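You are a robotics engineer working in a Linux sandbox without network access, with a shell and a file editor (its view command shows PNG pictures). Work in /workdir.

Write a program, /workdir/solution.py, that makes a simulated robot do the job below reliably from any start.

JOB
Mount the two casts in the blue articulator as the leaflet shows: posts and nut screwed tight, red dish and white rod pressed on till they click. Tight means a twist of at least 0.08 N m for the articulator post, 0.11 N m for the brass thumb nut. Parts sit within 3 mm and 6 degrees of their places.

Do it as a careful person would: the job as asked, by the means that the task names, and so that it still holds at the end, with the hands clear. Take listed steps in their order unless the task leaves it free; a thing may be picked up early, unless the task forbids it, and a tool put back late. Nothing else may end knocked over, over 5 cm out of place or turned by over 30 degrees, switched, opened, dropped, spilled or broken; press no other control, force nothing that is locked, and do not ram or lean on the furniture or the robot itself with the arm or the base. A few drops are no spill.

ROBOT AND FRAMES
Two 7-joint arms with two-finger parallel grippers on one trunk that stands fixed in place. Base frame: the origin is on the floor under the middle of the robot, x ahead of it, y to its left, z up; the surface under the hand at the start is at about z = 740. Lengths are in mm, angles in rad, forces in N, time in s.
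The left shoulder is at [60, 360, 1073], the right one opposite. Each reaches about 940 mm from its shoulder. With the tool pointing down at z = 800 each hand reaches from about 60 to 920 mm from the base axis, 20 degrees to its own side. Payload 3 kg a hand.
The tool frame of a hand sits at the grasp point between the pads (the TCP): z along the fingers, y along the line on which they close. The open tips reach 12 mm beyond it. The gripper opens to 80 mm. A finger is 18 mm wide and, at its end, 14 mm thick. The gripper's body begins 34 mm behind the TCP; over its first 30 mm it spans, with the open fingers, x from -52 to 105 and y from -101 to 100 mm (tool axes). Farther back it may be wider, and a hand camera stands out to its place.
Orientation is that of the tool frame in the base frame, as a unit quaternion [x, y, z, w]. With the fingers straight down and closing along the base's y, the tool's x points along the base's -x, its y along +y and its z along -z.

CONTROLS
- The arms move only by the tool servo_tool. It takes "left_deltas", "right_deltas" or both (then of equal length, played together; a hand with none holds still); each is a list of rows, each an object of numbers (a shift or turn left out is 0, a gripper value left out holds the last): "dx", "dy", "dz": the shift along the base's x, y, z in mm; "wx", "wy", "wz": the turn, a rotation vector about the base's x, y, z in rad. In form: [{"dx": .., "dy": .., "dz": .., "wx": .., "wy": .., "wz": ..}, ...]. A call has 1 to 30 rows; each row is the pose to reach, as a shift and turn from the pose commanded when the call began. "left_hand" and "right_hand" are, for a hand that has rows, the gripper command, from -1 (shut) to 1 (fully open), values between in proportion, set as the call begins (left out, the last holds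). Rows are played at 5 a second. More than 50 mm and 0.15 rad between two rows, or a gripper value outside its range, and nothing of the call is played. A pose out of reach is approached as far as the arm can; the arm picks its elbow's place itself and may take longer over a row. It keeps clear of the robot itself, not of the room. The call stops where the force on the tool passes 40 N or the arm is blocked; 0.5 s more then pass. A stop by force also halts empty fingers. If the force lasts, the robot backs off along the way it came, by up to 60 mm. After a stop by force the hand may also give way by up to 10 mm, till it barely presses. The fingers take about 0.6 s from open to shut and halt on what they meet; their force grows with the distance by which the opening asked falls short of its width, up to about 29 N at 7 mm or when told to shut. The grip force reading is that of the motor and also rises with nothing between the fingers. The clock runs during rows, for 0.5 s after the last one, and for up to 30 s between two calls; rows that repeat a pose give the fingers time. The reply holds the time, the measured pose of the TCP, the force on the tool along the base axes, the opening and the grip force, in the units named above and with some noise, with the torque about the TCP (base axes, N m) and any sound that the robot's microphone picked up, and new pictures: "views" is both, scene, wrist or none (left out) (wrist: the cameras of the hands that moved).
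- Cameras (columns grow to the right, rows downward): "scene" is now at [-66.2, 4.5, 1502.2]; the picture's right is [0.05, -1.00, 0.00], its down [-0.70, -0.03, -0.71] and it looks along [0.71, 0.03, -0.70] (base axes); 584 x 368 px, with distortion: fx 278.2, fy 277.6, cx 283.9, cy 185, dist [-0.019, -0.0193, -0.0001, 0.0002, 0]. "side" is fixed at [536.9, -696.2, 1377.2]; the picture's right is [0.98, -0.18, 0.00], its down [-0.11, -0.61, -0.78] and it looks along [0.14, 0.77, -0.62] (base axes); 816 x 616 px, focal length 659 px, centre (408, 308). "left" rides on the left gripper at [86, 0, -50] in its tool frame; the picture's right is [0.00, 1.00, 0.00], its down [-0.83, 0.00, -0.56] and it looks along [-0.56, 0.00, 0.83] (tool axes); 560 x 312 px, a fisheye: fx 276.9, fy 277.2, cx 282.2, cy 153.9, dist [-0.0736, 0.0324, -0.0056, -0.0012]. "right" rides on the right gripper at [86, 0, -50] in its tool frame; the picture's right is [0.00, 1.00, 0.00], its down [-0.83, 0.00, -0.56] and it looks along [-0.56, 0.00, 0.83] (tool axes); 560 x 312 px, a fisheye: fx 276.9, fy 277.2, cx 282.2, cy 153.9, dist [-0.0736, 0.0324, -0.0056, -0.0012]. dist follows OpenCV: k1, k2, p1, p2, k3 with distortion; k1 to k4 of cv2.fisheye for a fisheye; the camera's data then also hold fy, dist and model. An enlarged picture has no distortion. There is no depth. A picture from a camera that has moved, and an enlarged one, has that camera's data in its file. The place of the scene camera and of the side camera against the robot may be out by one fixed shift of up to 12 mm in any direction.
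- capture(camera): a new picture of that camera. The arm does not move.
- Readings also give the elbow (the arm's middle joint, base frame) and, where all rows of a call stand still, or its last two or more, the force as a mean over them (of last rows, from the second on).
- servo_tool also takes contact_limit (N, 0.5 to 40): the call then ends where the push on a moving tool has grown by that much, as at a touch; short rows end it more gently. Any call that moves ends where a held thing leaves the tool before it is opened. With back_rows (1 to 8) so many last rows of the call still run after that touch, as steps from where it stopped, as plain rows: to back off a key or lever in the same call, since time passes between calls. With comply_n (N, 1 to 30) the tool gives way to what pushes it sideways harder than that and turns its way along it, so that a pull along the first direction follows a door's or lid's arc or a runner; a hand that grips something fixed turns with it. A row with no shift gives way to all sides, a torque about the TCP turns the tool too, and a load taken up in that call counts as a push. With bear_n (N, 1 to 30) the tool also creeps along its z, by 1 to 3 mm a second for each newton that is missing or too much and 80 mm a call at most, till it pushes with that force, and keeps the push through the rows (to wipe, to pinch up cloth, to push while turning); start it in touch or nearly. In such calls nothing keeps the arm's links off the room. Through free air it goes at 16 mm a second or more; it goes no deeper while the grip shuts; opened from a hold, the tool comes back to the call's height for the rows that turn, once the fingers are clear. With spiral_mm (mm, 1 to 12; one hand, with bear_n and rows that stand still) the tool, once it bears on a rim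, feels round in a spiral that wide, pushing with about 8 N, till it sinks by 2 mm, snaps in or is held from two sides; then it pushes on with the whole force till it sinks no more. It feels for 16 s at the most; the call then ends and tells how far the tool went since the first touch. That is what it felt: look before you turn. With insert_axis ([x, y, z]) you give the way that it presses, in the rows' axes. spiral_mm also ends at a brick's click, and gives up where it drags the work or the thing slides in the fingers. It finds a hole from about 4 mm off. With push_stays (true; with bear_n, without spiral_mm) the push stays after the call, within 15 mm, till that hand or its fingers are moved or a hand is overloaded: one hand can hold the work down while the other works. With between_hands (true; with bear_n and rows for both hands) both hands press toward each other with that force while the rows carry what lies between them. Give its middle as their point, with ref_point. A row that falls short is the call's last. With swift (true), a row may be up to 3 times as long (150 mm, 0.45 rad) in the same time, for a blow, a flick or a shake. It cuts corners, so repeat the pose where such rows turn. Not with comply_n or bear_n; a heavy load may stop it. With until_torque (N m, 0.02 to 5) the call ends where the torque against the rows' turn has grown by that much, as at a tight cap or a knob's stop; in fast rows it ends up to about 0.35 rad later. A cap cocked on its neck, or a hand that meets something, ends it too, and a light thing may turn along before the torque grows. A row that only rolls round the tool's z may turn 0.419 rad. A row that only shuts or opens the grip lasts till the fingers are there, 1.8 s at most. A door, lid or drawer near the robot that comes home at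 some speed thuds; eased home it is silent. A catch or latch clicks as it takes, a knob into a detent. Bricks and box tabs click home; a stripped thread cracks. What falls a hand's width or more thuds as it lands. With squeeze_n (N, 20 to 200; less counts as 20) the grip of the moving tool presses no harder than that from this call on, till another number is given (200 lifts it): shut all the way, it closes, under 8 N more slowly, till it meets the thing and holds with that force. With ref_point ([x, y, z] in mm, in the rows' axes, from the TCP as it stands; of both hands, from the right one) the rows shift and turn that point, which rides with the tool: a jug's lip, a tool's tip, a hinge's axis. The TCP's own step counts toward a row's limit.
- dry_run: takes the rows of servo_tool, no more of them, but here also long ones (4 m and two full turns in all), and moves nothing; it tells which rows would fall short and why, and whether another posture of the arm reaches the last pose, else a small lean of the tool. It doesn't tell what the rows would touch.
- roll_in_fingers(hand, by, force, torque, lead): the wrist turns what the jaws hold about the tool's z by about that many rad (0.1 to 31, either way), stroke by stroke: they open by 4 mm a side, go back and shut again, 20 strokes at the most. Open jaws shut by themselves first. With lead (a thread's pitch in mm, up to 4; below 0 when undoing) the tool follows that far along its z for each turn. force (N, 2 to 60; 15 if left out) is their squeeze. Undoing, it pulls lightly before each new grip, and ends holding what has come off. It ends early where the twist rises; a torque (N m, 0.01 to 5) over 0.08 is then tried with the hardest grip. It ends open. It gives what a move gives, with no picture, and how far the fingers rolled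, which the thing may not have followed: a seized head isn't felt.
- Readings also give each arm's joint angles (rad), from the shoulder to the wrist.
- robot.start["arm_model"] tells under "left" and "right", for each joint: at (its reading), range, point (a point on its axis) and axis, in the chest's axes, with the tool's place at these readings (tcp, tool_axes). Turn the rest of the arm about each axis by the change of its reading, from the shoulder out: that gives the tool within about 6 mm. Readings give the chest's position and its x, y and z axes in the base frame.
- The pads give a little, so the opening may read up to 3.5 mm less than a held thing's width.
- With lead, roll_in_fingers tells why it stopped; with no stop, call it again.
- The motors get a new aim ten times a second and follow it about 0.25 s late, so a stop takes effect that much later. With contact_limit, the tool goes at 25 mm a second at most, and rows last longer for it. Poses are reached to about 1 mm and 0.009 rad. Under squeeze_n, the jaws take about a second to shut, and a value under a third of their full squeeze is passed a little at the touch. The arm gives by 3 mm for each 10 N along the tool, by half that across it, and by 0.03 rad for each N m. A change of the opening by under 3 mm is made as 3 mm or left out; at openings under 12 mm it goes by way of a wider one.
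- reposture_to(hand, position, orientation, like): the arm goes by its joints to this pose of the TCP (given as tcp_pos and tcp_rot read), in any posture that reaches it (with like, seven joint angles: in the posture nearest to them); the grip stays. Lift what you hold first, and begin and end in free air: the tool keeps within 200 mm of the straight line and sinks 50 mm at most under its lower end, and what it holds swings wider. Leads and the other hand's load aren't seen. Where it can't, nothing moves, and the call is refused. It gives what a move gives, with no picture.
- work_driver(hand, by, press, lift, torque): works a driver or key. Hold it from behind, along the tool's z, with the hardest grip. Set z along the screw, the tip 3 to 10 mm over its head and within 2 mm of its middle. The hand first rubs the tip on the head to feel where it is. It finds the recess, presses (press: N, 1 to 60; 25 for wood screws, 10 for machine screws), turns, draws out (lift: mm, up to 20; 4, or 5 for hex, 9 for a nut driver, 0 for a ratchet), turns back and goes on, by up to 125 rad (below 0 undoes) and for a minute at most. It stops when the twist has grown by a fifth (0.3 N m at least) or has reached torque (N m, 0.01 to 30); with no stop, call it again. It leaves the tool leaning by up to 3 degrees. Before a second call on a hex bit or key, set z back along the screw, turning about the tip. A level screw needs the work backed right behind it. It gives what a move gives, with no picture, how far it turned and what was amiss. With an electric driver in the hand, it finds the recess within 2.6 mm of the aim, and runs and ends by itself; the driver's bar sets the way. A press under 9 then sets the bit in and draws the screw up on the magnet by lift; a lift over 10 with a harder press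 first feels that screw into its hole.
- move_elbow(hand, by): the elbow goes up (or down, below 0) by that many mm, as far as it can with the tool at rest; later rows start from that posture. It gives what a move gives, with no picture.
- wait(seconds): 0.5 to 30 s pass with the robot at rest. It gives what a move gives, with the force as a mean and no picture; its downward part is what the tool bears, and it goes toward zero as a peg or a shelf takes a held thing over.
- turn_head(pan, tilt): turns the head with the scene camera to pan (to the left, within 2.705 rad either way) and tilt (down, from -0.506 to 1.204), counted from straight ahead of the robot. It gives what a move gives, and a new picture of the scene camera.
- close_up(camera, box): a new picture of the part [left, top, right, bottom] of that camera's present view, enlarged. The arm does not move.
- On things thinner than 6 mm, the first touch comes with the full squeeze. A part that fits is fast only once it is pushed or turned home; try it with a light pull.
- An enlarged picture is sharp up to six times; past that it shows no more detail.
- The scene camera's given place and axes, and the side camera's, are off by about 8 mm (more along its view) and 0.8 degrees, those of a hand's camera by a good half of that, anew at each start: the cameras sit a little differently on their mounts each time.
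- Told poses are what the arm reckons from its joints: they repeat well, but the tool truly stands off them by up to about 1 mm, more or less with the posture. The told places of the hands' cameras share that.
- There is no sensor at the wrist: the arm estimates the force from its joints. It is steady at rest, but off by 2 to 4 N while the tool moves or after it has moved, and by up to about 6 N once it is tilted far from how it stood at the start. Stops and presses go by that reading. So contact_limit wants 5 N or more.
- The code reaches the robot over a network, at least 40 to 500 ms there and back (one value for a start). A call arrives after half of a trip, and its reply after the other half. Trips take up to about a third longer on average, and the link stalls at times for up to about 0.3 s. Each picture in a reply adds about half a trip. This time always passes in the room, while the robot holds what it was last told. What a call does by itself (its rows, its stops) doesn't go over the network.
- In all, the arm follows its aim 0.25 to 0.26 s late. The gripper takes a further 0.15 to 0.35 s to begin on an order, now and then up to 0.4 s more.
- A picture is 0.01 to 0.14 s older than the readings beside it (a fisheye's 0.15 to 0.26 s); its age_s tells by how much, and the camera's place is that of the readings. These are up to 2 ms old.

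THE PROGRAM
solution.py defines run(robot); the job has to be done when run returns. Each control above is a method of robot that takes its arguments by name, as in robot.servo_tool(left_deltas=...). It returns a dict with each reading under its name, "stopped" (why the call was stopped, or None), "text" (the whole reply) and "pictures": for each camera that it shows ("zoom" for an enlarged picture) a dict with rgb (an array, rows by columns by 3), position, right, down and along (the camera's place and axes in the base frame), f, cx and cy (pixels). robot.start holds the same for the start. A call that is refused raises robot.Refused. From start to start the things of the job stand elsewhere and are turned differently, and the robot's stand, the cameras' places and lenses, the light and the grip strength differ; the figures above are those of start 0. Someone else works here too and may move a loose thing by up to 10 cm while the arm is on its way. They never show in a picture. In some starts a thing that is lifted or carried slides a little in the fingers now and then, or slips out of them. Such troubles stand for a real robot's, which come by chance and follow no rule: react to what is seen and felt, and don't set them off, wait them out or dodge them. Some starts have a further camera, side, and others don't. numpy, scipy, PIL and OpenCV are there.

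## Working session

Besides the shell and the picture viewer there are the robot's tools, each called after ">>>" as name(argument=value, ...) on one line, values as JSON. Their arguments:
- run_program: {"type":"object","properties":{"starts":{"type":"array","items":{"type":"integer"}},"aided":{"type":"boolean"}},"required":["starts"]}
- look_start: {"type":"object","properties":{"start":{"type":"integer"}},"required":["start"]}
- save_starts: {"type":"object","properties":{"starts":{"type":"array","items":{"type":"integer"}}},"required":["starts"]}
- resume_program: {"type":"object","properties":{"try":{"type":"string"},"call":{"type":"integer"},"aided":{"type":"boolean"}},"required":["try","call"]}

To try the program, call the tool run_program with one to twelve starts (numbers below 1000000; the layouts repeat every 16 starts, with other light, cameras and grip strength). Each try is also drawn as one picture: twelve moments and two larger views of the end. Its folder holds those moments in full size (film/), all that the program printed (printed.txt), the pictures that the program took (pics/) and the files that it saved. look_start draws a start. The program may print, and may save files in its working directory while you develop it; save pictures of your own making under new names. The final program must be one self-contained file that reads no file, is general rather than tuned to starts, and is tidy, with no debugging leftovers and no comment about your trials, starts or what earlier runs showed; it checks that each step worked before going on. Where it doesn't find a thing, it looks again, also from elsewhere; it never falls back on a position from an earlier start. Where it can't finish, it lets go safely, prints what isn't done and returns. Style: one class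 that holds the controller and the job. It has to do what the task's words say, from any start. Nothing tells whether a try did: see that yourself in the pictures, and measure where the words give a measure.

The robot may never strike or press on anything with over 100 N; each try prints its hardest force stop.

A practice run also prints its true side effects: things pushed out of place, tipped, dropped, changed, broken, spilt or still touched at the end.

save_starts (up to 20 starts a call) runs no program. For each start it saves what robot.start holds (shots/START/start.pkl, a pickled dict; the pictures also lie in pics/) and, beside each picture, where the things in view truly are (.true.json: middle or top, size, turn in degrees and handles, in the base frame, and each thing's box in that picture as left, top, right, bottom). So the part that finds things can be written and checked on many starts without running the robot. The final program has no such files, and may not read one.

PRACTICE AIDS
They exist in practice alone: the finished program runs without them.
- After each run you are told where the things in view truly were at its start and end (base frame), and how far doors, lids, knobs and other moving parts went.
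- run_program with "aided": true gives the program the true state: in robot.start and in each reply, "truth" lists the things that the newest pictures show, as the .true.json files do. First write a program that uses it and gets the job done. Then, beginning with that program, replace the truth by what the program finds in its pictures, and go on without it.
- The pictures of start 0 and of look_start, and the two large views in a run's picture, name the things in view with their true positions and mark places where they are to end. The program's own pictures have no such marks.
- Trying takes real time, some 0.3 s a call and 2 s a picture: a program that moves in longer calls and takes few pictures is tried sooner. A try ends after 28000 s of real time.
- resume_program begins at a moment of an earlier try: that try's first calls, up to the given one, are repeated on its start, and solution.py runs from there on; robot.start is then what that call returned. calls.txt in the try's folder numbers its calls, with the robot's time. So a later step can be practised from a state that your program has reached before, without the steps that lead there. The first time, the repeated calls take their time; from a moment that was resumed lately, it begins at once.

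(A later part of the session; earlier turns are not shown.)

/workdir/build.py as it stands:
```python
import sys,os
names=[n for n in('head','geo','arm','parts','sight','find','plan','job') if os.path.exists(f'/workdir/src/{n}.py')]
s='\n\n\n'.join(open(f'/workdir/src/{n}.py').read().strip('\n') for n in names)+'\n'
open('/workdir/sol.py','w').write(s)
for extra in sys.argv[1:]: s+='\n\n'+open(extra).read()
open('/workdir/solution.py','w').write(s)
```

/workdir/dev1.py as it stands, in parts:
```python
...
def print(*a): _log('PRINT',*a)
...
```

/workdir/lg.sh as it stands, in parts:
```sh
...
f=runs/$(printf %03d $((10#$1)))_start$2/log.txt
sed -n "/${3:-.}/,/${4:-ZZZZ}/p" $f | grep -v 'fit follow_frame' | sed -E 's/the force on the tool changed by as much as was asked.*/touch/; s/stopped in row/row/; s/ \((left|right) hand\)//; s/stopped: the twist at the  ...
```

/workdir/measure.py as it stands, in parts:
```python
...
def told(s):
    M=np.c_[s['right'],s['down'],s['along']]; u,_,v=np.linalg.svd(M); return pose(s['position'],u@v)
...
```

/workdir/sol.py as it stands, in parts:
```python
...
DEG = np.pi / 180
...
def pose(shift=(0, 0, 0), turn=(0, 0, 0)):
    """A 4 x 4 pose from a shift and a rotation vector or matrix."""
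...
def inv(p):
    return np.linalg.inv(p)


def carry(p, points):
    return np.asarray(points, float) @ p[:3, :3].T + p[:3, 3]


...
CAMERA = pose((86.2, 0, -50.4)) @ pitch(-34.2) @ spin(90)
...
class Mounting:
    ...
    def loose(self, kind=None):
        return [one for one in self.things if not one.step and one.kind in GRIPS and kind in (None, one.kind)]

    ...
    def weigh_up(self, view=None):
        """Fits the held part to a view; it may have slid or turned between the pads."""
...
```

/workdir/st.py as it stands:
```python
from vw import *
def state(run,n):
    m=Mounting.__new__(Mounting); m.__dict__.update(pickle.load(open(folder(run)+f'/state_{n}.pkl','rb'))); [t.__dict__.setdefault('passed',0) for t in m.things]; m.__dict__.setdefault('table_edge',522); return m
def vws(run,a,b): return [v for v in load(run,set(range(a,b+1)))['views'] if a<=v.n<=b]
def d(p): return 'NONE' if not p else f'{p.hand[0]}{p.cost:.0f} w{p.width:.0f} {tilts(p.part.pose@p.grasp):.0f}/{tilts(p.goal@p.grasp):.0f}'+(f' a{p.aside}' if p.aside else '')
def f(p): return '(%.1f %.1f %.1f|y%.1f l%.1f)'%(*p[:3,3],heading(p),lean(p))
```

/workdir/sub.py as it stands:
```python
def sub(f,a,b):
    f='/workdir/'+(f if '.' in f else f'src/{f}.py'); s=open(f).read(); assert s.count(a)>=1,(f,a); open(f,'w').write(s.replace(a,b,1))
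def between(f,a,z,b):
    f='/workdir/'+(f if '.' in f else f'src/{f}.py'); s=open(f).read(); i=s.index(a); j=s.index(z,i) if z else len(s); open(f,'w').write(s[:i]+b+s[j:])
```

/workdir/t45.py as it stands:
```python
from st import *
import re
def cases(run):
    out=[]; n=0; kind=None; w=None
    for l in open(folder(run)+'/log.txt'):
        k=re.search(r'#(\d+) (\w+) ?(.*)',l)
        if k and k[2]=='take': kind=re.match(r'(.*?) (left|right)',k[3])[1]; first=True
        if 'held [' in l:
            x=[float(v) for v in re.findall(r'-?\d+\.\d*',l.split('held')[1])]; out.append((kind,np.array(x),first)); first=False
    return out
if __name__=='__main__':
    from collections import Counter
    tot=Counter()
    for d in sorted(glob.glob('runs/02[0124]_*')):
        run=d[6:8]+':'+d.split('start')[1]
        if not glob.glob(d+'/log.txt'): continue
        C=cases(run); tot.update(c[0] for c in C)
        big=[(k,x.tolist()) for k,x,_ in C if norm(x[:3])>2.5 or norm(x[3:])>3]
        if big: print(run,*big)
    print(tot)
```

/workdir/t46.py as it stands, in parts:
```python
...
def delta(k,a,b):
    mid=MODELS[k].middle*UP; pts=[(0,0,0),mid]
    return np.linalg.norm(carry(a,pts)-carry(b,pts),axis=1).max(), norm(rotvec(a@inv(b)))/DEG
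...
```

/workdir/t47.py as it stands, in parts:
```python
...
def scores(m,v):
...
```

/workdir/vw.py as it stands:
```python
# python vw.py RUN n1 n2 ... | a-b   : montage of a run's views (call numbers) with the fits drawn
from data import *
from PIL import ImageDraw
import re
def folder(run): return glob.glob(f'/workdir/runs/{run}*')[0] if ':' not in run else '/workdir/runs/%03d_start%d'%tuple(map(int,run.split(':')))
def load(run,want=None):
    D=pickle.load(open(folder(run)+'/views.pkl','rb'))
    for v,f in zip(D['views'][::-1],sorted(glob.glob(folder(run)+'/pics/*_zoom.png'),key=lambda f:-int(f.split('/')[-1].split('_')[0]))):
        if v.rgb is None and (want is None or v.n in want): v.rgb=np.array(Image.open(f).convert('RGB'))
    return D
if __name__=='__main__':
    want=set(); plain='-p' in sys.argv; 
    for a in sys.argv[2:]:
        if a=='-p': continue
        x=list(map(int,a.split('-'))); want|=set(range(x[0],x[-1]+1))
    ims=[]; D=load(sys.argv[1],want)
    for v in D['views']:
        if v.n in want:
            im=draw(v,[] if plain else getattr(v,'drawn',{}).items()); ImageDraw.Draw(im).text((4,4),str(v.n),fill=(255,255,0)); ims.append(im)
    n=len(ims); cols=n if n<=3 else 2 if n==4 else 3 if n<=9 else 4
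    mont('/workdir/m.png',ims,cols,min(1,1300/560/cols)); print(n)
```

>>> run_program(starts=[76,77,78,79,80,81,82,83])

```text
start 76: the program ran to its end; ended at 1254 s after 405 calls; force stops 0; side effects: none; picture: runs/029_start76/film.png
truly, at the start (base frame, mm): blue articulator frame middle [740.0, 22.0, 755.0], turned -86.0 degrees; black mounting plate middle [652.0, 173.0, 754.0], turned -90.0 degrees; yellow lower cast middle [652.0, 260.0, 769.0], turned -90.0 degrees; purple bite record middle [650.0, 367.0, 753.0], turned -7.0 degrees; green upper cast middle [752.0, 353.0, 769.0], turned -90.0 degrees; orange mounting plate middle [750.0, 257.0, 765.0], turned -90.0 degrees; blue articulator bow middle [701.0, -260.0, 765.0], turned -90.0 degrees; guide pin middle [728.0, -153.0, 819.0], turned -90.0 degrees; articulator post middle [700.0, -105.0, 800.0], turned -90.0 degrees; articulator post middle [762.0, -105.0, 800.0], turned -90.0 degrees; red guide dish middle [816.0, 370.0, 746.0], turned -15.0 degrees; brass thumb nut middle [598.0, -81.0, 752.0], turned -72.0 degrees; white rest rod middle [645.0, -170.0, 770.0], turned -90.0 degrees; wooden parts board middle [700.0, -205.0, 765.0], turned -90.0 degrees; address label middle [659.0, -430.0, 815.0], turned -90.0 degrees; label feeder middle [691.0, -430.0, 777.0], turned -90.0 degrees
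truly, at the end (base frame, mm): blue articulator frame middle [690.0, 19.0, 755.0], turned -86.0 degrees; black mounting plate middle [696.0, 20.0, 764.0], turned -86.0 degrees; yellow lower cast middle [694.0, 20.0, 787.0], turned -87.0 degrees; purple bite record middle [686.0, 20.0, 810.0], turned -88.0 degrees; green upper cast middle [695.0, 21.0, 833.0], turned -88.0 degrees; orange mounting plate middle [697.0, 20.0, 867.0], turned -87.0 degrees; blue articulator bow middle [692.0, 20.0, 868.0], turned -85.0 degrees; guide pin middle [623.0, 14.0, 839.0], turned -112.0 degrees; articulator post middle [756.0, 79.0, 811.0], turned -82.0 degrees; articulator post middle [764.0, -31.0, 811.0], turned 7.0 degrees; red guide dish middle [622.0, 14.0, 764.0], turned -12.0 degrees; brass thumb nut middle [697.0, 20.0, 880.0], turned -89.0 degrees; white rest rod middle [745.0, 24.0, 895.0], turned -84.0 degrees; address label middle [659.0, -430.0, 815.0], turned -90.0 degrees; folded teal t-shirt middle [694.0, 532.0, 792.0], turned -90.0 degrees; folded teal t-shirt middle [695.0, 533.0, 771.0], turned -89.0 degrees
  1254 PRINT The casts are mounted.

start 77: the program ran to its end; ended at 1276 s after 419 calls; force stops 0; side effects: none; picture: runs/029_start77/film.png
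truly, at the start (base frame, mm): blue articulator frame middle [710.0, 21.0, 755.0], turned -89.0 degrees; black mounting plate middle [652.0, 173.0, 754.0], turned -90.0 degrees; yellow lower cast middle [652.0, 260.0, 769.0], turned -90.0 degrees; purple bite record middle [608.0, 350.0, 753.0], turned 148.0 degrees; green upper cast middle [778.0, 342.0, 769.0], turned -96.0 degrees; orange mounting plate middle [750.0, 257.0, 765.0], turned -90.0 degrees; blue articulator bow middle [660.0, -266.0, 765.0], turned -176.0 degrees; guide pin middle [728.0, -154.0, 819.0], turned -90.0 degrees; articulator post middle [700.0, -105.0, 800.0], turned -90.0 degrees; articulator post middle [762.0, -105.0, 800.0], turned -90.0 degrees; red guide dish middle [750.0, 173.0, 754.0], turned -90.0 degrees; brass thumb nut middle [640.0, -105.0, 755.0], turned -90.0 degrees; white rest rod middle [633.0, -149.0, 755.0], turned 68.0 degrees; wooden parts board middle [700.0, -205.0, 765.0], turned -90.0 degrees; address label middle [659.0, -430.0, 815.0], turned -90.0 degrees; grey cast board middle [700.0, 265.0, 744.0], turned -90.0 degrees
truly, at the end (base frame, mm): blue articulator frame middle [683.0, 22.0, 755.0], turned -90.0 degrees; black mounting plate middle [689.0, 22.0, 764.0], turned -90.0 degrees; yellow lower cast middle [686.0, 22.0, 787.0], turned -91.0 degrees; purple bite record middle [678.0, 22.0, 810.0], turned -92.0 degrees; green upper cast middle [686.0, 22.0, 833.0], turned -92.0 degrees; orange mounting plate middle [688.0, 21.0, 867.0], turned -92.0 degrees; blue articulator bow middle [683.0, 21.0, 868.0], turned -90.0 degrees; guide pin middle [614.0, 21.0, 839.0], turned -120.0 degrees; articulator post middle [753.0, 77.0, 810.0], turned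 -90.0 degrees; articulator post middle [753.0, -33.0, 810.0], turned -119.0 degrees; red guide dish middle [615.0, 22.0, 764.0], turned -91.0 degrees; brass thumb nut middle [688.0, 21.0, 880.0], turned -124.0 degrees; white rest rod middle [736.0, 21.0, 895.0], turned 81.0 degrees; address label middle [659.0, -430.0, 815.0], turned -90.0 degrees; folded teal t-shirt middle [694.0, 532.0, 792.0], turned -90.0 degrees; folded teal t-shirt middle [695.0, 533.0, 771.0], turned -89.0 degrees
  1276 PRINT The casts are mounted.

start 78: the program ran to its end; ended at 1348 s after 439 calls; force stops 0; side effects: none; picture: runs/029_start78/film.png
truly, at the start (base frame, mm): blue articulator frame middle [742.0, 27.0, 755.0], turned -91.0 degrees; black mounting plate middle [652.0, 173.0, 754.0], turned -90.0 degrees; yellow lower cast middle [652.0, 260.0, 769.0], turned -90.0 degrees; purple bite record middle [649.0, 353.0, 753.0], turned -90.0 degrees; green upper cast middle [719.0, 356.0, 769.0], turned 79.0 degrees; orange mounting plate middle [750.0, 257.0, 765.0], turned -90.0 degrees; blue articulator bow middle [700.0, -260.0, 765.0], turned -90.0 degrees; guide pin middle [728.0, -153.0, 819.0], turned -90.0 degrees; articulator post middle [700.0, -105.0, 800.0], turned -90.0 degrees; articulator post middle [762.0, -105.0, 800.0], turned -90.0 degrees; red guide dish middle [801.0, 338.0, 753.0], turned -72.0 degrees; brass thumb nut middle [613.0, -84.0, 755.0], turned -90.0 degrees; white rest rod middle [669.0, -147.0, 755.0], turned -4.0 degrees; grey cast board middle [700.0, 265.0, 744.0], turned -90.0 degrees; address label middle [659.0, -430.0, 815.0], turned -90.0 degrees; wooden parts board middle [700.0, -205.0, 765.0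], turned -90.0 degrees
truly, at the end (base frame, mm): blue articulator frame middle [633.0, 31.0, 755.0], turned -90.0 degrees; black mounting plate middle [639.0, 31.0, 764.0], turned -91.0 degrees; yellow lower cast middle [636.0, 32.0, 787.0], turned -91.0 degrees; purple bite record middle [628.0, 32.0, 810.0], turned -91.0 degrees; green upper cast middle [637.0, 31.0, 833.0], turned -92.0 degrees; orange mounting plate middle [640.0, 32.0, 867.0], turned -92.0 degrees; blue articulator bow middle [635.0, 32.0, 868.0], turned -90.0 degrees; guide pin middle [566.0, 32.0, 839.0], turned -88.0 degrees; articulator post middle [703.0, 86.0, 811.0], turned -57.0 degrees; articulator post middle [703.0, -24.0, 811.0], turned -115.0 degrees; red guide dish middle [565.0, 31.0, 764.0], turned -71.0 degrees; brass thumb nut middle [640.0, 32.0, 880.0], turned -178.0 degrees; white rest rod middle [688.0, 32.0, 895.0], turned 132.0 degrees; address label middle [659.0, -430.0, 815.0], turned -90.0 degrees; folded teal t-shirt middle [694.0, 532.0, 792.0], turned -90.0 degrees; folded teal t-shirt middle [695.0, 533.0, 771.0], turned -89.0 degrees
  1348 PRINT The casts are mounted.

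start 79: the program ran to its end; ended at 1322 s after 448 calls; force stops 0; side effects: none; picture: runs/029_start79/film.png
truly, at the start (base frame, mm): blue articulator frame middle [750.0, 80.0, 755.0], turned -90.0 degrees; black mounting plate middle [639.0, 217.0, 754.0], turned -88.0 degrees; yellow lower cast middle [637.0, 304.0, 769.0], turned -88.0 degrees; purple bite record middle [608.0, 387.0, 753.0], turned 149.0 degrees; green upper cast middle [736.0, 387.0, 769.0], turned -158.0 degrees; orange mounting plate middle [734.0, 303.0, 765.0], turned -88.0 degrees; blue articulator bow middle [700.0, -210.0, 765.0], turned -90.0 degrees; guide pin middle [728.0, -103.0, 819.0], turned -90.0 degrees; articulator post middle [700.0, -55.0, 800.0], turned -90.0 degrees; articulator post middle [762.0, -55.0, 800.0], turned -90.0 degrees; red guide dish middle [737.0, 219.0, 754.0], turned -88.0 degrees; brass thumb nut middle [656.0, -39.0, 755.0], turned -138.0 degrees; white rest rod middle [672.0, -104.0, 755.0], turned 113.0 degrees; address label middle [659.0, -380.0, 815.0], turned -90.0 degrees; label feeder middle [691.0, -380.0, 777.0], turned -90.0 degrees; grey cast board middle [684.0, 310.0, 744.0], turned -88.0 degrees
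truly, at the end (base frame, mm): blue articulator frame middle [652.0, 78.0, 755.0], turned -92.0 degrees; black mounting plate middle [658.0, 78.0, 764.0], turned -92.0 degrees; yellow lower cast middle [655.0, 79.0, 787.0], turned -92.0 degrees; purple bite record middle [647.0, 80.0, 810.0], turned -93.0 degrees; green upper cast middle [655.0, 79.0, 833.0], turned -93.0 degrees; orange mounting plate middle [658.0, 78.0, 867.0], turned -93.0 degrees; blue articulator bow middle [653.0, 78.0, 868.0], turned -91.0 degrees; guide pin middle [584.0, 79.0, 839.0], turned -88.0 degrees; articulator post middle [723.0, 131.0, 810.0], turned -96.0 degrees; articulator post middle [721.0, 21.0, 810.0], turned -61.0 degrees; red guide dish middle [584.0, 80.0, 764.0], turned -91.0 degrees; brass thumb nut middle [658.0, 78.0, 880.0], turned -179.0 degrees; white rest rod middle [707.0, 78.0, 895.0], turned 81.0 degrees; folded teal t-shirt middle [694.0, 582.0, 792.0], turned -90.0 degrees; address label middle [659.0, -380.0, 815.0], turned -90.0 degrees; folded teal t-shirt middle [695.0, 583.0, 771.0], turned -89.0 degrees
  1322 PRINT The casts are mounted.

start 80: the program ran to its end; ended at 1332 s after 432 calls; force stops 0; side effects: none; picture: runs/029_start80/film.png
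truly, at the start (base frame, mm): blue articulator frame middle [750.0, 30.0, 755.0], turned -90.0 degrees; black mounting plate middle [671.0, 166.0, 754.0], turned -87.0 degrees; yellow lower cast middle [668.0, 253.0, 769.0], turned -87.0 degrees; purple bite record middle [638.0, 355.0, 753.0], turned 88.0 degrees; green upper cast middle [763.0, 350.0, 769.0], turned -87.0 degrees; orange mounting plate middle [765.0, 254.0, 765.0], turned -87.0 degrees; blue articulator bow middle [691.0, -272.0, 765.0], turned 81.0 degrees; guide pin middle [749.0, -152.0, 819.0], turned -89.0 degrees; articulator post middle [721.0, -103.0, 800.0], turned -89.0 degrees; articulator post middle [783.0, -102.0, 800.0], turned -89.0 degrees; red guide dish middle [769.0, 170.0, 754.0], turned -87.0 degrees; brass thumb nut middle [661.0, -104.0, 755.0], turned -89.0 degrees; white rest rod middle [666.0, -141.0, 755.0], turned -60.0 degrees; grey cast board middle [715.0, 260.0, 744.0], turned -87.0 degrees; address label middle [659.0, -430.0, 815.0], turned -90.0 degrees; label feeder middle [691.0, -430.0, 777.0], turned -90.0 degrees
truly, at the end (base frame, mm): blue articulator frame middle [653.0, 32.0, 755.0], turned -90.0 degrees; black mounting plate middle [660.0, 32.0, 764.0], turned -91.0 degrees; yellow lower cast middle [657.0, 32.0, 787.0], turned -92.0 degrees; purple bite record middle [648.0, 33.0, 810.0], turned -92.0 degrees; green upper cast middle [656.0, 32.0, 833.0], turned -92.0 degrees; orange mounting plate middle [659.0, 32.0, 867.0], turned -92.0 degrees; blue articulator bow middle [654.0, 32.0, 868.0], turned -90.0 degrees; guide pin middle [586.0, 32.0, 839.0], turned -93.0 degrees; articulator post middle [724.0, 86.0, 810.0], turned -90.0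 degrees; articulator post middle [723.0, -24.0, 811.0], turned -82.0 degrees; red guide dish middle [585.0, 32.0, 764.0], turned -89.0 degrees; brass thumb nut middle [659.0, 32.0, 880.0], turned -125.0 degrees; white rest rod middle [708.0, 32.0, 895.0], turned -171.0 degrees; address label middle [659.0, -430.0, 815.0], turned -90.0 degrees; folded teal t-shirt middle [694.0, 532.0, 792.0], turned -90.0 degrees; folded teal t-shirt middle [695.0, 533.0, 771.0], turned -89.0 degrees
  1331 PRINT The casts are mounted.

start 81: the program ran to its end; ended at 1262 s after 431 calls; force stops 0; side effects: none; picture: runs/029_start81/film.png
truly, at the start (base frame, mm): blue articulator frame middle [800.0, 130.0, 755.0], turned -90.0 degrees; black mounting plate middle [702.0, 273.0, 754.0], turned -90.0 degrees; yellow lower cast middle [702.0, 360.0, 769.0], turned -90.0 degrees; purple bite record middle [682.0, 448.0, 753.0], turned 154.0 degrees; green upper cast middle [802.0, 453.0, 769.0], turned -90.0 degrees; orange mounting plate middle [800.0, 357.0, 765.0], turned -90.0 degrees; blue articulator bow middle [750.0, -160.0, 765.0], turned -90.0 degrees; guide pin middle [778.0, -53.0, 819.0], turned -90.0 degrees; articulator post middle [750.0, -5.0, 800.0], turned -90.0 degrees; articulator post middle [812.0, -5.0, 800.0], turned -90.0 degrees; red guide dish middle [800.0, 273.0, 754.0], turned -90.0 degrees; brass thumb nut middle [705.0, 21.0, 755.0], turned 47.0 degrees; white rest rod middle [679.0, -48.0, 755.0], turned -126.0 degrees; address label middle [709.0, -330.0, 815.0], turned -90.0 degrees; wooden parts board middle [750.0, -105.0, 765.0], turned -90.0 degrees; label feeder middle [741.0, -330.0, 777.0], turned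 -90.0 degrees
truly, at the end (base frame, mm): blue articulator frame middle [683.0, 130.0, 755.0], turned -90.0 degrees; black mounting plate middle [689.0, 131.0, 764.0], turned -90.0 degrees; yellow lower cast middle [686.0, 131.0, 787.0], turned -91.0 degrees; purple bite record middle [677.0, 131.0, 810.0], turned -91.0 degrees; green upper cast middle [686.0, 131.0, 833.0], turned -92.0 degrees; orange mounting plate middle [688.0, 130.0, 867.0], turned -92.0 degrees; blue articulator bow middle [683.0, 130.0, 868.0], turned -90.0 degrees; guide pin middle [614.0, 131.0, 839.0], turned -85.0 degrees; articulator post middle [753.0, 185.0, 810.0], turned -90.0 degrees; articulator post middle [752.0, 75.0, 810.0], turned -90.0 degrees; red guide dish middle [615.0, 131.0, 764.0], turned -91.0 degrees; brass thumb nut middle [688.0, 130.0, 880.0], turned -38.0 degrees; white rest rod middle [736.0, 130.0, 895.0], turned -128.0 degrees; folded teal t-shirt middle [744.0, 632.0, 792.0], turned -90.0 degrees; address label middle [709.0, -330.0, 815.0], turned -90.0 degrees; folded teal t-shirt middle [745.0, 633.0, 771.0], turned -89.0 degrees
  1262 PRINT The casts are mounted.

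start 82: the program ran to its end; ended at 1348 s after 441 calls; force stops 0; side effects: none; picture: runs/029_start82/film.png
truly, at the start (base frame, mm): blue articulator frame middle [750.0, -20.0, 755.0], turned -90.0 degrees; black mounting plate middle [652.0, 123.0, 754.0], turned -90.0 degrees; yellow lower cast middle [609.0, 201.0, 769.0], turned -103.0 degrees; purple bite record middle [622.0, 304.0, 753.0], turned 125.0 degrees; green upper cast middle [809.0, 282.0, 767.0], turned -158.0 degrees; orange mounting plate middle [750.0, 207.0, 765.0], turned -90.0 degrees; blue articulator bow middle [700.0, -310.0, 765.0], turned -90.0 degrees; guide pin middle [728.0, -203.0, 819.0], turned -90.0 degrees; articulator post middle [700.0, -155.0, 800.0], turned -90.0 degrees; articulator post middle [762.0, -155.0, 800.0], turned -90.0 degrees; red guide dish middle [750.0, 123.0, 754.0], turned -90.0 degrees; brass thumb nut middle [647.0, -119.0, 752.0], turned 21.0 degrees; white rest rod middle [645.0, -220.0, 770.0], turned -90.0 degrees; address label middle [659.0, -480.0, 815.0], turned -90.0 degrees; grey cast board middle [700.0, 215.0, 744.0], turned -90.0 degrees; label feeder middle [691.0, -480.0, 777.0], turned -90.0 degrees
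truly, at the end (base frame, mm): blue articulator frame middle [672.0, -21.0, 755.0], turned -90.0 degrees; black mounting plate middle [678.0, -20.0, 764.0], turned -91.0 degrees; yellow lower cast middle [675.0, -20.0, 787.0], turned -91.0 degrees; purple bite record middle [667.0, -19.0, 810.0], turned -92.0 degrees; green upper cast middle [675.0, -20.0, 833.0], turned -93.0 degrees; orange mounting plate middle [677.0, -20.0, 867.0], turned -92.0 degrees; blue articulator bow middle [672.0, -20.0, 868.0], turned -90.0 degrees; guide pin middle [604.0, -20.0, 839.0], turned -91.0 degrees; articulator post middle [742.0, 34.0, 811.0], turned -62.0 degrees; articulator post middle [742.0, -76.0, 811.0], turned -119.0 degrees; red guide dish middle [604.0, -20.0, 764.0], turned -91.0 degrees; brass thumb nut middle [677.0, -20.0, 880.0], turned 2.0 degrees; white rest rod middle [726.0, -21.0, 895.0], turned -92.0 degrees; address label middle [659.0, -480.0, 815.0], turned -90.0 degrees; folded teal t-shirt middle [694.0, 482.0, 792.0], turned -90.0 degrees; label feeder middle [691.0, -480.0, 777.0], turned -90.0 degrees
  1348 PRINT The casts are mounted.

start 83: the program ran to its end; ended at 1454 s after 478 calls; force stops 0; side effects: none; picture: runs/029_start83/film.png
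truly, at the start (base frame, mm): blue articulator frame middle [791.0, 69.0, 755.0], turned -94.0 degrees; black mounting plate middle [701.0, 216.0, 754.0], turned -89.0 degrees; yellow lower cast middle [700.0, 303.0, 769.0], turned -89.0 degrees; purple bite record middle [695.0, 396.0, 753.0], turned -89.0 degrees; green upper cast middle [798.0, 398.0, 769.0], turned -89.0 degrees; orange mounting plate middle [798.0, 302.0, 765.0], turned -89.0 degrees; blue articulator bow middle [750.0, -210.0, 765.0], turned -90.0 degrees; guide pin middle [778.0, -103.0, 819.0], turned -90.0 degrees; articulator post middle [750.0, -55.0, 800.0], turned -90.0 degrees; articulator post middle [812.0, -55.0, 800.0], turned -90.0 degrees; red guide dish middle [799.0, 218.0, 754.0], turned -89.0 degrees; brass thumb nut middle [690.0, -55.0, 755.0], turned -90.0 degrees; white rest rod middle [705.0, -106.0, 755.0], turned 12.0 degrees; address label middle [709.0, -380.0, 815.0], turned -90.0 degrees; wooden parts board middle [750.0, -155.0, 765.0], turned -90.0 degrees; label feeder middle [741.0, -380.0, 777.0], turned -90.0 degrees
truly, at the end (base frame, mm): blue articulator frame middle [681.0, 77.0, 755.0], turned -94.0 degrees; black mounting plate middle [687.0, 76.0, 764.0], turned -93.0 degrees; yellow lower cast middle [685.0, 76.0, 787.0], turned -95.0 degrees; purple bite record middle [676.0, 77.0, 810.0], turned -95.0 degrees; green upper cast middle [684.0, 76.0, 833.0], turned -96.0 degrees; orange mounting plate middle [687.0, 76.0, 867.0], turned -95.0 degrees; blue articulator bow middle [682.0, 76.0, 868.0], turned -93.0 degrees; guide pin middle [613.0, 80.0, 839.0], turned -95.0 degrees; articulator post middle [754.0, 127.0, 810.0], turned -93.0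 degrees; articulator post middle [747.0, 17.0, 810.0], turned -93.0 degrees; red guide dish middle [613.0, 81.0, 764.0], turned -94.0 degrees; brass thumb nut middle [687.0, 76.0, 880.0], turned -117.0 degrees; white rest rod middle [735.0, 73.0, 895.0], turned 42.0 degrees; address label middle [709.0, -380.0, 815.0], turned -90.0 degrees; folded teal t-shirt middle [744.0, 582.0, 792.0], turned -90.0 degrees; folded teal t-shirt middle [745.0, 583.0, 771.0], turned -89.0 degrees
  1454 PRINT The casts are mounted.
```

```bash
cd /workdir; for s in 76 77 78 79 80 81 82 83; do f=runs/029_start$s/log.txt; echo "== $s snaps $(grep -c snap $f) tight $(grep -c 'rose to the torque' $f)"; grep -E "PRINT|contact_limit': (29|26|33)|snap" $f | grep -v "are mounted" | sed -E "s/ +/ /g; s/stopped in row ([0-9]+) .*measured one/STOP\1/; s/.contact_limit.: //" | cut -c1-130; done
```

```text
== 76 snaps 2 tight 6
 586 #185 servo {26} [622.7 14.5 783.2] F [ 1. -0. -2.] w 0.0 | heard: snap / stopped in row 12 (right hand): the force on the too
 1169 #372 servo {26} [744.7 23.9 929.2] F [-1. 0. 4.] w 0.0 | heard: snap / stopped in row 17 (left hand): the force on the tool 
== 77 snaps 2 tight 6
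 526 #171 servo {29} [614.1 21. 773.6] F [-7. 1. 20.] w 30.1 | heard: snap
 640 PRINT upper cast: the upper cast isn't where it was
 1146 PRINT white rod: a part had to be moved first
 1193 #385 servo {29} [736.6 30.4 901.1] F [-2. 1. 20.] w 12.9 | heard: snap
== 78 snaps 2 tight 6
 342 PRINT right post: the post slipped out of the fingers
 738 #235 servo {29} [561.6 30.9 773.8] F [-7. 6. 24.] w 30.4 | heard: snap
 1282 #410 servo {29} [688.1 23.2 902. ] F [-7. -0. 22.] w 13.1 | heard: snap
== 79 snaps 2 tight 6
 146 PRINT left post: the post slid in the fingers
 575 #201 servo {29} [584.1 80.3 774. ] F [-6. 3. 22.] w 30.1 | heard: snap
 726 PRINT orange plate: the orange plate isn't where it was
 1197 PRINT white rod: a part had to be moved first
 1242 #414 servo {29} [706.8 87.6 901.4] F [-5. 3. 27.] w 12.9 | heard: snap
== 80 snaps 2 tight 6
 563 #178 servo {29} [585.4 31.3 773.9] F [-6. 4. 22.] w 30.4 | heard: snap
 1168 PRINT white rod: the white rod doesn't sit in its place
 1238 #396 servo {29} [703. 26.9 901.3] F [-3. -3. 20.] w 12.9 | heard: snap
== 81 snaps 2 tight 6
 498 #164 servo {29} [614.5 130.7 774.3] F [-11. 6. 25.] w 30.0 | heard: snap
 720 PRINT bow: the bow has turned too far in the fingers
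 775 PRINT bow: the bow has turned too far in the fingers
 1184 #397 servo {26} [737.8 130.2 929.4] F [0. 0. 2.] w 0.0 | heard: snap / stopped in row 15 (left hand): the force on the tool 
== 82 snaps 2 tight 6
 159 PRINT left post: the post slid in the fingers
 608 #201 servo {29} [602.5 -19.5 774.1] F [-8. 3. 22.] w 30.2 | heard: snap
 898 PRINT bow: the bow doesn't sit in its place
 1278 #412 servo {26} [727. -19.3 928.9] F [ 1. -1. 4.] w 0.0 | heard: snap / stopped in row 16 (right hand): the force on the too
== 83 snaps 2 tight 6
 628 #207 servo {29} [613. 82.2 773.6] F [-6. 2. 22.] w 30.2 | heard: snap
 652 PRINT lower cast: the lower cast isn't where it was
 1325 PRINT white rod: a part had to be moved first
 1372 #444 servo {29} [736.3 83.4 899.8] F [-2. 3. 20.] w 13.0 | heard: snap
```

```bash
cd /workdir && cat > seg.sh <<'E'
awk -v a=$3 -v b=$4 '$1>=a && $1<=b' runs/$(printf %03d $1)_start$2/log.txt | grep -v 'fit follow_frame' | sed -E 's/ +/ /g; s/stopped in row ([0-9]+) .*measured one/STOP\1/' | cut -c1-165
E
chmod +x seg.sh; ./seg.sh 29 80 1095 1200; echo; ./seg.sh 29 81 690 830
```

```text
 1095 fit measure rod 2 0.76/0.70 (685.4 -131.0 754.9|y31.6 l89.2) d [-0.2 0.8 -0.1]
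 1095 fit measure rod 1 0.76/0.67 (685.5 -130.9 755.2|y-150.8 l88.8) d [-0.3 -0. -0.2]
 1095 #338 take rod left cost13.0 (666.2 -141.8 764.3|y-151 t21.2) -> (707.8 40.4 895.0|y-91 t68.0) open30 aside0
 1102 creep short 0.8 (666.1 -142.0 765.1|y-151 t20.9)
 1104 width 12.9
 1121 creep short -0.3 (708.2 40.7 914.9|y-91 t67.7)
 1121 held [42.3 -3.3 5.4] [ 1.4 3.1 -3.1]
 1121 fit refit bow 3 0.61/0.51 (659.7 32.2 850.8|y-1.0 l0.7) d [ 0.1 -0. -0.2]
 1128 creep short -0.4 (708.2 31.4 956.7|y-93 t71.0)
 1128 held [28.1 2.4 7.8] [-0.3 3. 3. ]
 1128 fit refit bow 3 0.61/0.51 (659.6 32.2 850.9|y-1.0 l0.7) d [-0. 0. 0.1]
 1134 creep short 0.5 (705.3 30.8 986.8|y-91 t73.8)
 1134 held [ 0.6 -0.5 0.5] [ 0.1 -0.3 -0.3]
 1134 fit refit bow 3 0.61/0.51 (659.6 32.2 850.9|y-1.0 l0.7) d [-0. 0. 0.]
 1134 #352 insert white rod left 
 1140 creep short -0.1 (706.1 31.5 964.9|y-91 t73.7)
 1140 insert True [ 0.1 0.4 -2.1]
 1155 fit refit bow 2 0.60/0.50 (659.8 32.0 850.3|y-0.9 l0.6) d [ 0. -0.1 -0.6]
 1155 fit likeliest rod 2 0.19/0.10 (710.4 32.6 856.8|y89.0 l1.8) d [ 1.2 -2.2 -5.3]
 1155 fit likeliest rod 2 0.18/0.08 (710.9 33.1 871.7|y-0.8 l0.5) d [ 3.1 2. -1.3]
 1168 fit refit bow 4 0.54/0.44 (659.6 32.2 850.5|y-1.0 l0.3) d [-0.4 0.1 1.3]
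 1168 fit likeliest rod 4 0.10/0.04 (709.8 29.1 859.7|y88.1 l3.3) d [-2.5 -1.8 -2.5]
 1168 fit likeliest rod 4 0.10/0.04 (710.9 28.7 871.3|y-0.8 l2.5) d [ 3.3 -2.6 -0.5]
 1168 PRINT white rod: the white rod doesn't sit in its place
 1168 #367 place white rod
 1168 #367 search rod
 1180 FOUND (708.4 10.5 880.1|y99.2 l89.0) mid [712. -11. 880.] []
 1199 fit likeliest bow 2 0.59/0.48 (659.7 31.7 849.4|y-1.1 l0.6) d [ 0.4 0.2 -0.6]
 1199 fit likeliest bow 2 0.59/0.48 (659.7 31.7 849.4|y-1.1 l0.6) d [-0.5 1.5 0.1]
 1199 CHECK bow (-0.5 1.5 0.1|y-0.3 l0.6) nominal (-0.2 1.3 0.1|y-0.4 l0.6)

 698 fit measure bow 2 0.69/0.64 (756.2 -159.6 746.8|y-0.2 l0.5) d [-0.7 0.5 -1.2]
 698 fit measure bow 1 0.76/0.72 (756.0 -159.5 747.1|y-0.2 l0.2) d [-0.2 0.1 0.2]
 698 #262 take bow right cost12.0 (782.1 -159.7 775.0|y180 t35.0) -> (714.6 129.5 877.3|y179 t35.0) open64 aside7
 705 creep short 0.5 (782.1 -166.3 775.6|y180 t35.2)
 708 width 37.2
 720 creep short 0.5 (714.7 129.9 909.3|y179 t34.4)
 720 held [ 6.4 -0.4 4.6] [0.2 0.1 0.5]
 720 fit refit orange plate 3 0.49/0.44 (688.5 129.8 849.2|y-0.6 l0.5) d [-0. -0.3 0.4]
 720 PRINT bow: the bow has turned too far in the fingers
 722 #271 set_down 
 728 held [-0.3 -0. 0. ] [ 0. 0.1 -0. ]
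 730 #275 servo {'contact_limit': 5.5} [ 777.6 -194.9 803.5] F [-0. 1. 2.] w 37.2 | stopped in row 13 (right hand): the force on the tool changed by as much as was a
 733 creep short 2.2 (777.6 -194.9 803.5|y90 t0.2)
 736 #277 place bow
 744 fit likeliest orange plate 2 0.55/0.50 (688.8 130.2 849.1|y-0.8 l0.6) d [ 0.2 0.4 -0.2]
 744 fit likeliest orange plate 2 0.55/0.50 (688.8 130.2 849.1|y-0.8 l0.6) d [-0.1 -0. 0.3]
 744 CHECK orange plate (-0.1 -0.0 0.3|y-0.5 l0.6) nominal (0.0 -0.1 0.3|y-0.4 l0.6)
 752 fit measure bow 2 0.15/0.11 (777.9 -156.7 787.2|y-90.4 l30.9) d [-4.1 0.1 -8. ]
 752 fit measure bow 1 0.69/0.65 (777.9 -156.0 742.9|y-90.4 l4.8) d [-1.1 -0.1 -0.9]
 754 fit measure bow 3 0.55/0.51 (777.8 -156.6 744.0|y-90.2 l4.8) d [-0.5 -0.2 -0.4]
 754 fit measure bow 1 0.70/0.63 (777.8 -155.2 743.5|y-90.1 l4.9) d [-1.4 -0. -0.3]
 754 #288 take bow right cost10.2 (777.8 -181.0 773.1|y90 t14.8) -> (715.6 129.8 877.0|y179 t10.0) open55 aside0
 761 creep short 0.2 (777.6 -180.5 773.2|y90 t15.1)
 763 width 38.0
 775 creep short 0.4 (716.1 129.7 909.6|y180 t9.7)
 775 held [-1.5 0. 1.4] [0.2 6.6 0.1]
 775 fit refit orange plate 3 0.55/0.50 (688.8 130.2 849.1|y-0.8 l0.6) d [-0. -0. 0.]
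 775 PRINT bow: the bow has turned too far in the fingers
 777 #296 set_down 
 784 held [ 0.1 0.2 -0.2] [-0. 1. -0.]
 788 creep short 1.2 (812.2 -171.0 778.1|y180 t0.9)
 791 #302 place bow
 802 fit likeliest orange plate 2 0.59/0.54 (688.8 130.7 848.7|y-0.6 l0.4) d [ 0.1 0.2 -0.4]
 802 fit likeliest orange plate 2 0.60/0.54 (688.8 130.7 848.7|y-0.6 l0.4) d [ 0. 0.1 -0.1]
 802 CHECK orange plate (0.0 0.1 -0.1|y-0.5 l0.4) nominal (0.1 0.1 -0.1|y-0.4 l0.4)
 815 fit measure bow 2 0.67/0.63 (783.0 -170.7 747.6|y-0.2 l0.3) d [ 0.7 0. -3.7]
 815 fit measure bow 1 0.76/0.72 (782.9 -170.5 747.5|y-0.2 l0.2) d [-0.1 0.2 -0.1]
 815 #312 take bow right cost8.0 (809.0 -170.9 775.0|y180 t22.0) -> (714.8 130.4 877.1|y179 t22.0) open55 aside0
 821 creep short 0.1 (808.4 -170.3 774.9|y180 t22.2)
 824 width 38.0
```

```bash
cd /workdir && ./seg.sh 29 82 840 960
```

```text
 850 creep short -0.2 (704.6 -22.5 909.0|y-3 t0.2)
 850 held [0.8 0.8 0.1] [-0.1 -0.3 0.1]
 850 fit refit orange plate 3 0.59/0.54 (678.0 -21.6 848.8|y-2.5 l0.4) d [ 0. -0.2 0.1]
 850 #305 insert bow right 
 853 #308 servo {'contact_limit': 6} [705.1 -22.3 880.1] F [-2. 2. 0.] w 38.1 | stopped in row 10 (right hand): the force on the tool changed by as much as was asked
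 856 creep short 4.9 (705.1 -22.3 880.1|y-2 t0.4)
 856 #309 servo {'bear_n': 8, 'spiral_mm': 3.5, 'insert_axis': [0, 0, -1]} [702.8 -18.4 876.6] F [ 0. -6. 6.] w 37.8 | the right tool went since the first touch: [-2
 874 creep short 1.4 (702.8 -18.3 876.6|y-3 t0.5)
 874 insert True [-2.6 4.8 -0.6]
 883 fit likeliest bow 2 0.68/0.60 (677.4 -18.3 850.2|y-1.2 l0.5) d [ 1.7 -1.3 1. ]
 883 fit likeliest bow 2 0.68/0.60 (677.4 -18.3 850.2|y-1.2 l0.5) d [-0.7 3.4 0.1]
 898 fit likeliest bow 4 0.67/0.58 (677.4 -18.2 850.1|y-1.2 l0.5) d [ 1.8 -1.2 1. ]
 898 fit likeliest bow 4 0.67/0.58 (677.4 -18.2 850.1|y-1.2 l0.5) d [-0.6 3.5 0.1]
 898 PRINT bow: the bow doesn't sit in its place
 898 #320 place bow
 907 fit likeliest orange plate 2 0.52/0.39 (676.6 -19.0 849.3|y-1.2 l0.0) d [-1.1 2.8 0.2]
 907 fit likeliest orange plate 2 0.52/0.38 (676.6 -19.0 849.3|y-1.1 l0.0) d [-0.7 2.1 0.3]
 907 CHECK orange plate (-0.8 2.1 0.3|y1.2 l0.0) nominal (-1.0 1.7 0.3|y-0.7 l0.0)
 917 fit measure bow 2 0.67/0.55 (677.5 -18.3 850.3|y-1.2 l0.3) d [ 0.1 -0.1 0.2]
 917 fit measure bow 1 0.69/0.61 (677.4 -18.4 850.1|y-1.2 l0.6) d [-0.1 -0.1 -0.2]
 917 #329 take bow right cost3.3 (703.4 -18.9 877.4|y-1 t0.3) -> (702.6 -19.6 877.3|y-1 t0.0) open55 aside0
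 924 creep short 0.3 (703.1 -18.2 877.7|y-1 t0.5)
 927 width 38.1
 933 creep short 0.7 (703.5 -19.6 910.5|y-1 t0.4)
 933 held [ 0.3 -0. 0.2] [-0.1 -0.3 -0. ]
 933 fit refit orange plate 3 0.28/0.13 (676.6 -19.0 849.2|y-1.1 l0.0) d [-0.1 -0.1 0.2]
 933 #337 insert bow right 
 938 creep short 2.3 (703.8 -19.7 877.9|y-1 t0.6)
 938 insert True [ 0.2 -0.1 0.3]
 947 fit likeliest bow 2 0.68/0.60 (677.0 -19.1 850.3|y-1.2 l0.4) d [-0.1 -0.2 -0.2]
 947 fit likeliest bow 2 0.68/0.60 (677.0 -19.1 850.3|y-1.2 l0.4) d [-0.1 -0.2 0.1]
 947 CHECK bow (-0.1 -0.2 0.1|y-0.1 l0.4) nominal (-1.0 1.5 0.1|y-0.9 l0.4)
 947 #344 place nut
```

```bash
cd /workdir; python - <<'E'
from st import *
D=load('29:80',set()); print([v.n for v in D['views'] if 335<v.n<400])
E
python t47.py 29:80 29:81 29:79 29:82 29:83 29:76 29:77 29:78 | sed 's/np.float64//g'; python vw.py 29:80 346 349 352 393
```

```text
[338, 346, 349, 352, 360, 362, 364, 367, 369, 371, 373, 376, 378, 380, 381, 383, 385, 392]
29:80 count 11 16
29:81 bow 270 local 0.12 1.5/0.9  slid 0.56 8.1/0.6 tilt 34
29:79 post 76 local 0.19 0.8/0.8  slid 0.60 30.1/2.1 tilt 10
29:79 bite record 240 local 0.13 0.9/0.5  slid 0.58 4.0/2.8 tilt 0
29:82 post 75 local 0.22 0.7/0.3  slid 0.60 15.1/0.4 tilt 10
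29:82 upper cast 260 local 0.32 0.7/2.1  slid 0.43 1.1/5.2 tilt 10
29:83 rod 441 local 0.04 1.0/0.7  slid 0.12 20.5/31.0 tilt 68
29:77 rod 381 local 0.20 0.8/0.3  slid 0.25 38.9/3.1 tilt 68
{'post': ((0.19), 0.67), 'black plate': ((0.34), 0.4), 'dish': ((0.39), 0.45), 'lower cast': ((0.27), 0.35), 'bite record': ((0.13), 0.52), 'upper cast': ((0.32), 0.46), 'orange plate': ((0.32), 0.46), 'bow': ((0.12), 0.55), 'nut': ((0.32), 0.45), 'rod': ((0.04), 0.3), 'guide pin': ((0.54), 0.56)}
3
```

View /workdir/m.png

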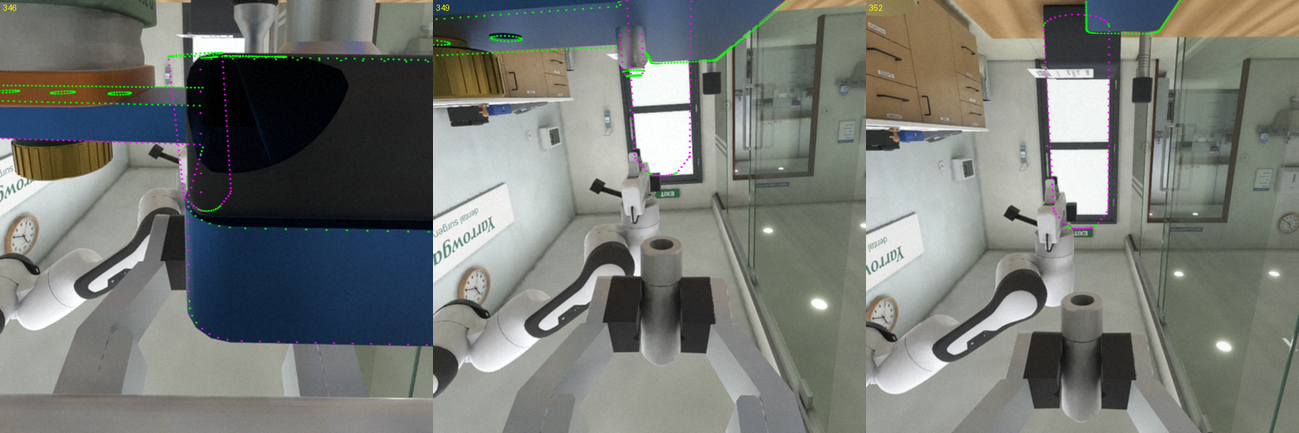

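```bash
cd /workdir && grep -n "def plan_rest" -A36 src/plan.py; grep -n "def free_spots" -A20 src/plan.py; grep -n "def weigh_up" -A24 src/job.py
```

```text
264:def plan_rest(load, tool, world, spots, places):
265-    """The best pose in which to put a held part down: in one of some places, or else on a free spot,
266-    upright, as it lay, or as it hangs with the tool straight down."""
267-    model = MODELS[load.kind]
268-    ways = [pose(turn=way[:3, :3]) for way in (np.eye(4), load.origin, DOWN @ load.held)]
269-    on_spots = [resting(load.kind, spot, spin(yaw) @ way)
270-                for spot in spots for way in ways for yaw in range(0, 360, 30)]
271-
272-    def cost(rest, slant):
273-        there = rest @ inv(load.held)
274-        crowded = box_gaps(world, raised(rest, 4), np.array([(model.low, model.high)]))[0][0] < 1.5
275-        tried = any(norm(rest[:3, 3] - other[:3, 3]) < 60 for other in load.tried)
276-        return (strain(load.hand, there) + min(hazard(world, load.hand, there, load.width + 10), 60 + 3 * tilts(there))
277-                + tilts(there) / 10 + slant / 5 + 20 * crowded + 40 * tried + norm(there[:3, 3] - tool[:3, 3]) / 100)
278-
279-    costs = [cost(rest, 2 * abs(lean(rest) - 90) if load.kind == "guide pin" else lean(rest)) for rest in on_spots]
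280-    costs += [cost(place, lean(place) - 25) for place in places]
281-    return (on_spots + places)[np.argmin(costs)]
282-
283-
284-def plan_relay(part, seat, before, after, later, spots):
285-    """The best carry to a free spot from which the part can later be brought to its seat, or None.
286-
287-    A slender part that lies may also be laid down again. Another may be set down aslant, to tip onto its underside.
288-    """
289-    kind, best = part.kind, None
290-    toppled = bool(lean(part.pose) > 45)
291-    tilts_at_rest = [0] * (kind != "guide pin") + [90] * (toppled and kind in SLENDER or kind == "guide pin")
292-    axis = unit(np.cross(part.pose[2, :3], UP))
293-    slants = (0,) if kind in SLENDER or not toppled else (0, 18, 33) if MODELS[kind].high[2] > 20 else (0, 25, 45)
294-    for spot in spots:
295-        for tilt in tilts_at_rest:
296-            for yaw in range(0, 360 if tilt else PERIOD[kind] or 1, 45):
297-                there = thing(kind, resting(kind, spot, spin(yaw) @ pitch(tilt)))
298-                goals = [resting(kind, spot, turn @ pose(turn=axis * slant * DEG))
299-                         for turn in alike(kind, spin(yaw) @ pitch(tilt)) for slant in slants]
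300-                limit = best.total if best else 50.0
238:def free_spots(room, area, world, kind, hands):
239-    """Some places within reach of the hands, the roomiest and handiest first, where a part can be set down."""
240-    space = cv2.distanceTransform(np.pad(room, 1).astype(np.uint8), cv2.DIST_L2, 3)[1:-1:6, 1:-1:6].ravel() * GRID
241-    places = level(np.argwhere(np.ones_like(room[::6, ::6]))[:, ::-1] * 6 * GRID + area[0], TABLE)
242-    reach = np.array([np.linalg.norm((places - shoulder(hand))[:, :2], axis=1) for hand in hands])
243-    space[reach.min(0) > 770] = 0
244-    roomy = space > min((MODELS[kind].high - MODELS[kind].low).max() / 2 + 10, 0.8 * space.max())
245-    places, space, reach = places[roomy], space[roomy], reach[:, roomy]
246-    places[:, 2] = ground(world, places)
247-    tall = thinned(world.points[world.points[:, 2] > TABLE + 45], 15)
248-    elbow_room = np.linalg.norm(places[:, None, :2] - tall[:, :2], axis=2).min(1, initial=130)
249-    effort = 0.4 * np.abs(reach.min(0) - 650) + 0.15 * np.maximum(reach.max(0) - 760, 0)
250-    merit = elbow_room + 2 * np.minimum(space, 70) - effort
251-    spots = []
252-    for place in places[np.argsort(-merit)]:
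253-        if len(spots) < 6 and all(norm(place - other) > 70 for other in spots):
254-            spots.append(place)
255-    return spots
256-
257-
258-def resting(kind, spot, turn):
439:    def weigh_up(self, view=None):
440-        """Fits the held part to a view; it may have slid or turned between the pads."""
441-        load, tool, model = self.load, self.tool(self.load.hand), MODELS[self.load.kind]
442-        view = view or self.shoot(load.hand, carry(self.load_pose(), model.middle), model.radius + 30)
443-        view.carried, scenery = [], self.scenery(*self.loose())
444-        pivot = tool @ pose((0, 0, 2.5))
445-        down = unit(tool[:3, 1] * tool[2, 1] - UP)
446-
447-        def rated(start, reaches, leeway):
448-            where, edges = fit(model, start, [view], scenery, reaches, leeway, pivot)
449-            return Record(pose=where, score=edges * (1 + agreement(model, where, [view], scenery)) / 2)
450-
451-        best = kept = rated(self.load_pose(), (2.5, 1.5, 1), np.r_[1, 0.7, 1, DEG, DEG, DEG])
452-        slides = [(slide, 0) for slide in (0, 8, 16, 24, 32)]
453-        slides += [(slide, turn) for slide in (0, 8) for turn in (14, -14, 28, -28, 45, -45)]
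454-        for slide, turn in slides:
455-            if turn == 0 or best.score < 0.26:
456-                start = pose(slide * down) @ pivot @ pitch(turn) @ inv(pivot) @ self.load_pose()
457-                slid = rated(start, (9, 6, 4, 2.5, 1.5, 1), np.r_[4, 0.7, 4, 1.5 * DEG, 8 * DEG, 2 * DEG])
458-                if slid.score > max(1.12 * best.score + 0.02, kept.score + 0.14):
459-                    best = slid
460-        if best.score > 0.1:
461-            load.held = inv(tool) @ best.pose
462-        view.carried = [(model, self.load_pose())]
463-
```

```bash
cd /workdir && python - <<'E'
from sub import *
sub('job','''                if slid.score > max(1.12 * best.score + 0.02, kept.score + 0.14):
''','''                x, _, z = carry(inv(pivot) @ slid.pose, model.skin).T
                between_pads = np.maximum(np.abs(x), np.abs(z)).min() < 8
                if between_pads and slid.score > max(1.12 * best.score + 0.02, kept.score + 0.14, 0.3):
''')
E
python build.py; cat > t49.py <<'E'
from t47_ import *
run='29:80'; V={v.n:v for v in load(run,{346,349,352})['views']}; m=state(run,max(s for s in (int(x.split('_')[-1][:-4]) for x in glob.glob(folder(run)+'/state_*')) if s<346))
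T=V[346].told@inv(CAMERA); held=inv(pose(np.array([42.3,-3.3,5.4]),np.array([1.4,3.1,-3.1])*DEG))@inv(T)@V[346].drawn['rod']
for n in (346,349,352):
    v=V[n]; T=v.told@inv(CAMERA); m.tool=lambda h:T; m.load=Record(part=m.loose('rod')[0],kind='rod',held=held,width=12.9,hand='left')
    print(n,scores(m,v)); m.weigh_up(v); print('  change',delta('rod',m.load.held,held))
E
sed '/^L=default/,$d' t47.py > t47_.py; python t49.py | sed 's/np.float64//g'; (timeout 550 python t46.py 24:69 24:57 24:62 24:64 24:66 20:18 22:48 22:51 21:26 21:46 > r1.txt 2>&1 &) ; timeout 550 python t46.py 29:76 29:77 29:78 29:79 29:81 29:82 29:83 20:23 21:24 21:25 > r2.txt 2>&1; sleep 10; cat r1.txt r2.txt | grep "was\|rror"
```

```text
346 ((0.004748675364735533), ((0.183627038283686), 0.10831513818115485), (0.16115694035045125), ((43.55159589483745), 4.596179447067477))
  change ((0.0), 8.719928013149198e-17)
349 ((0.2599496933390825), ((1.3281752958177848), 0.3930119545169254), (0.2703786689018141), ((2.4092559150518276), 1.062254434659906))
  change ((1.3281752958177298), 0.39301195451692483)
352 ((0.22435916720234222), ((1.3708757223057095), 0.37678003312338726), (0.22667121441841506), ((2.6202114464770747), 1.0807666767192383))
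  change ((1.370875722305781), 0.37678003312338715)
24:69 | 5s | rod#375 was 4.5/6.9 now 0.8/0.5 | rod#377 was 4.7/9.2 now 0.5/0.2 | rod#379 was 14.0/4.5 now 0.2/0.1 | rod#382 was 19.0/42.2 now 2.9/1.8 | rod#404 was 4.7/7.5 now 0.7/0.7
24:57 | 3s | rod#363 was 3.6/1.1 now 0.7/0.5
20:18 | 3s | post#105 was 16.3/6.7 now 13.9/0.2
```

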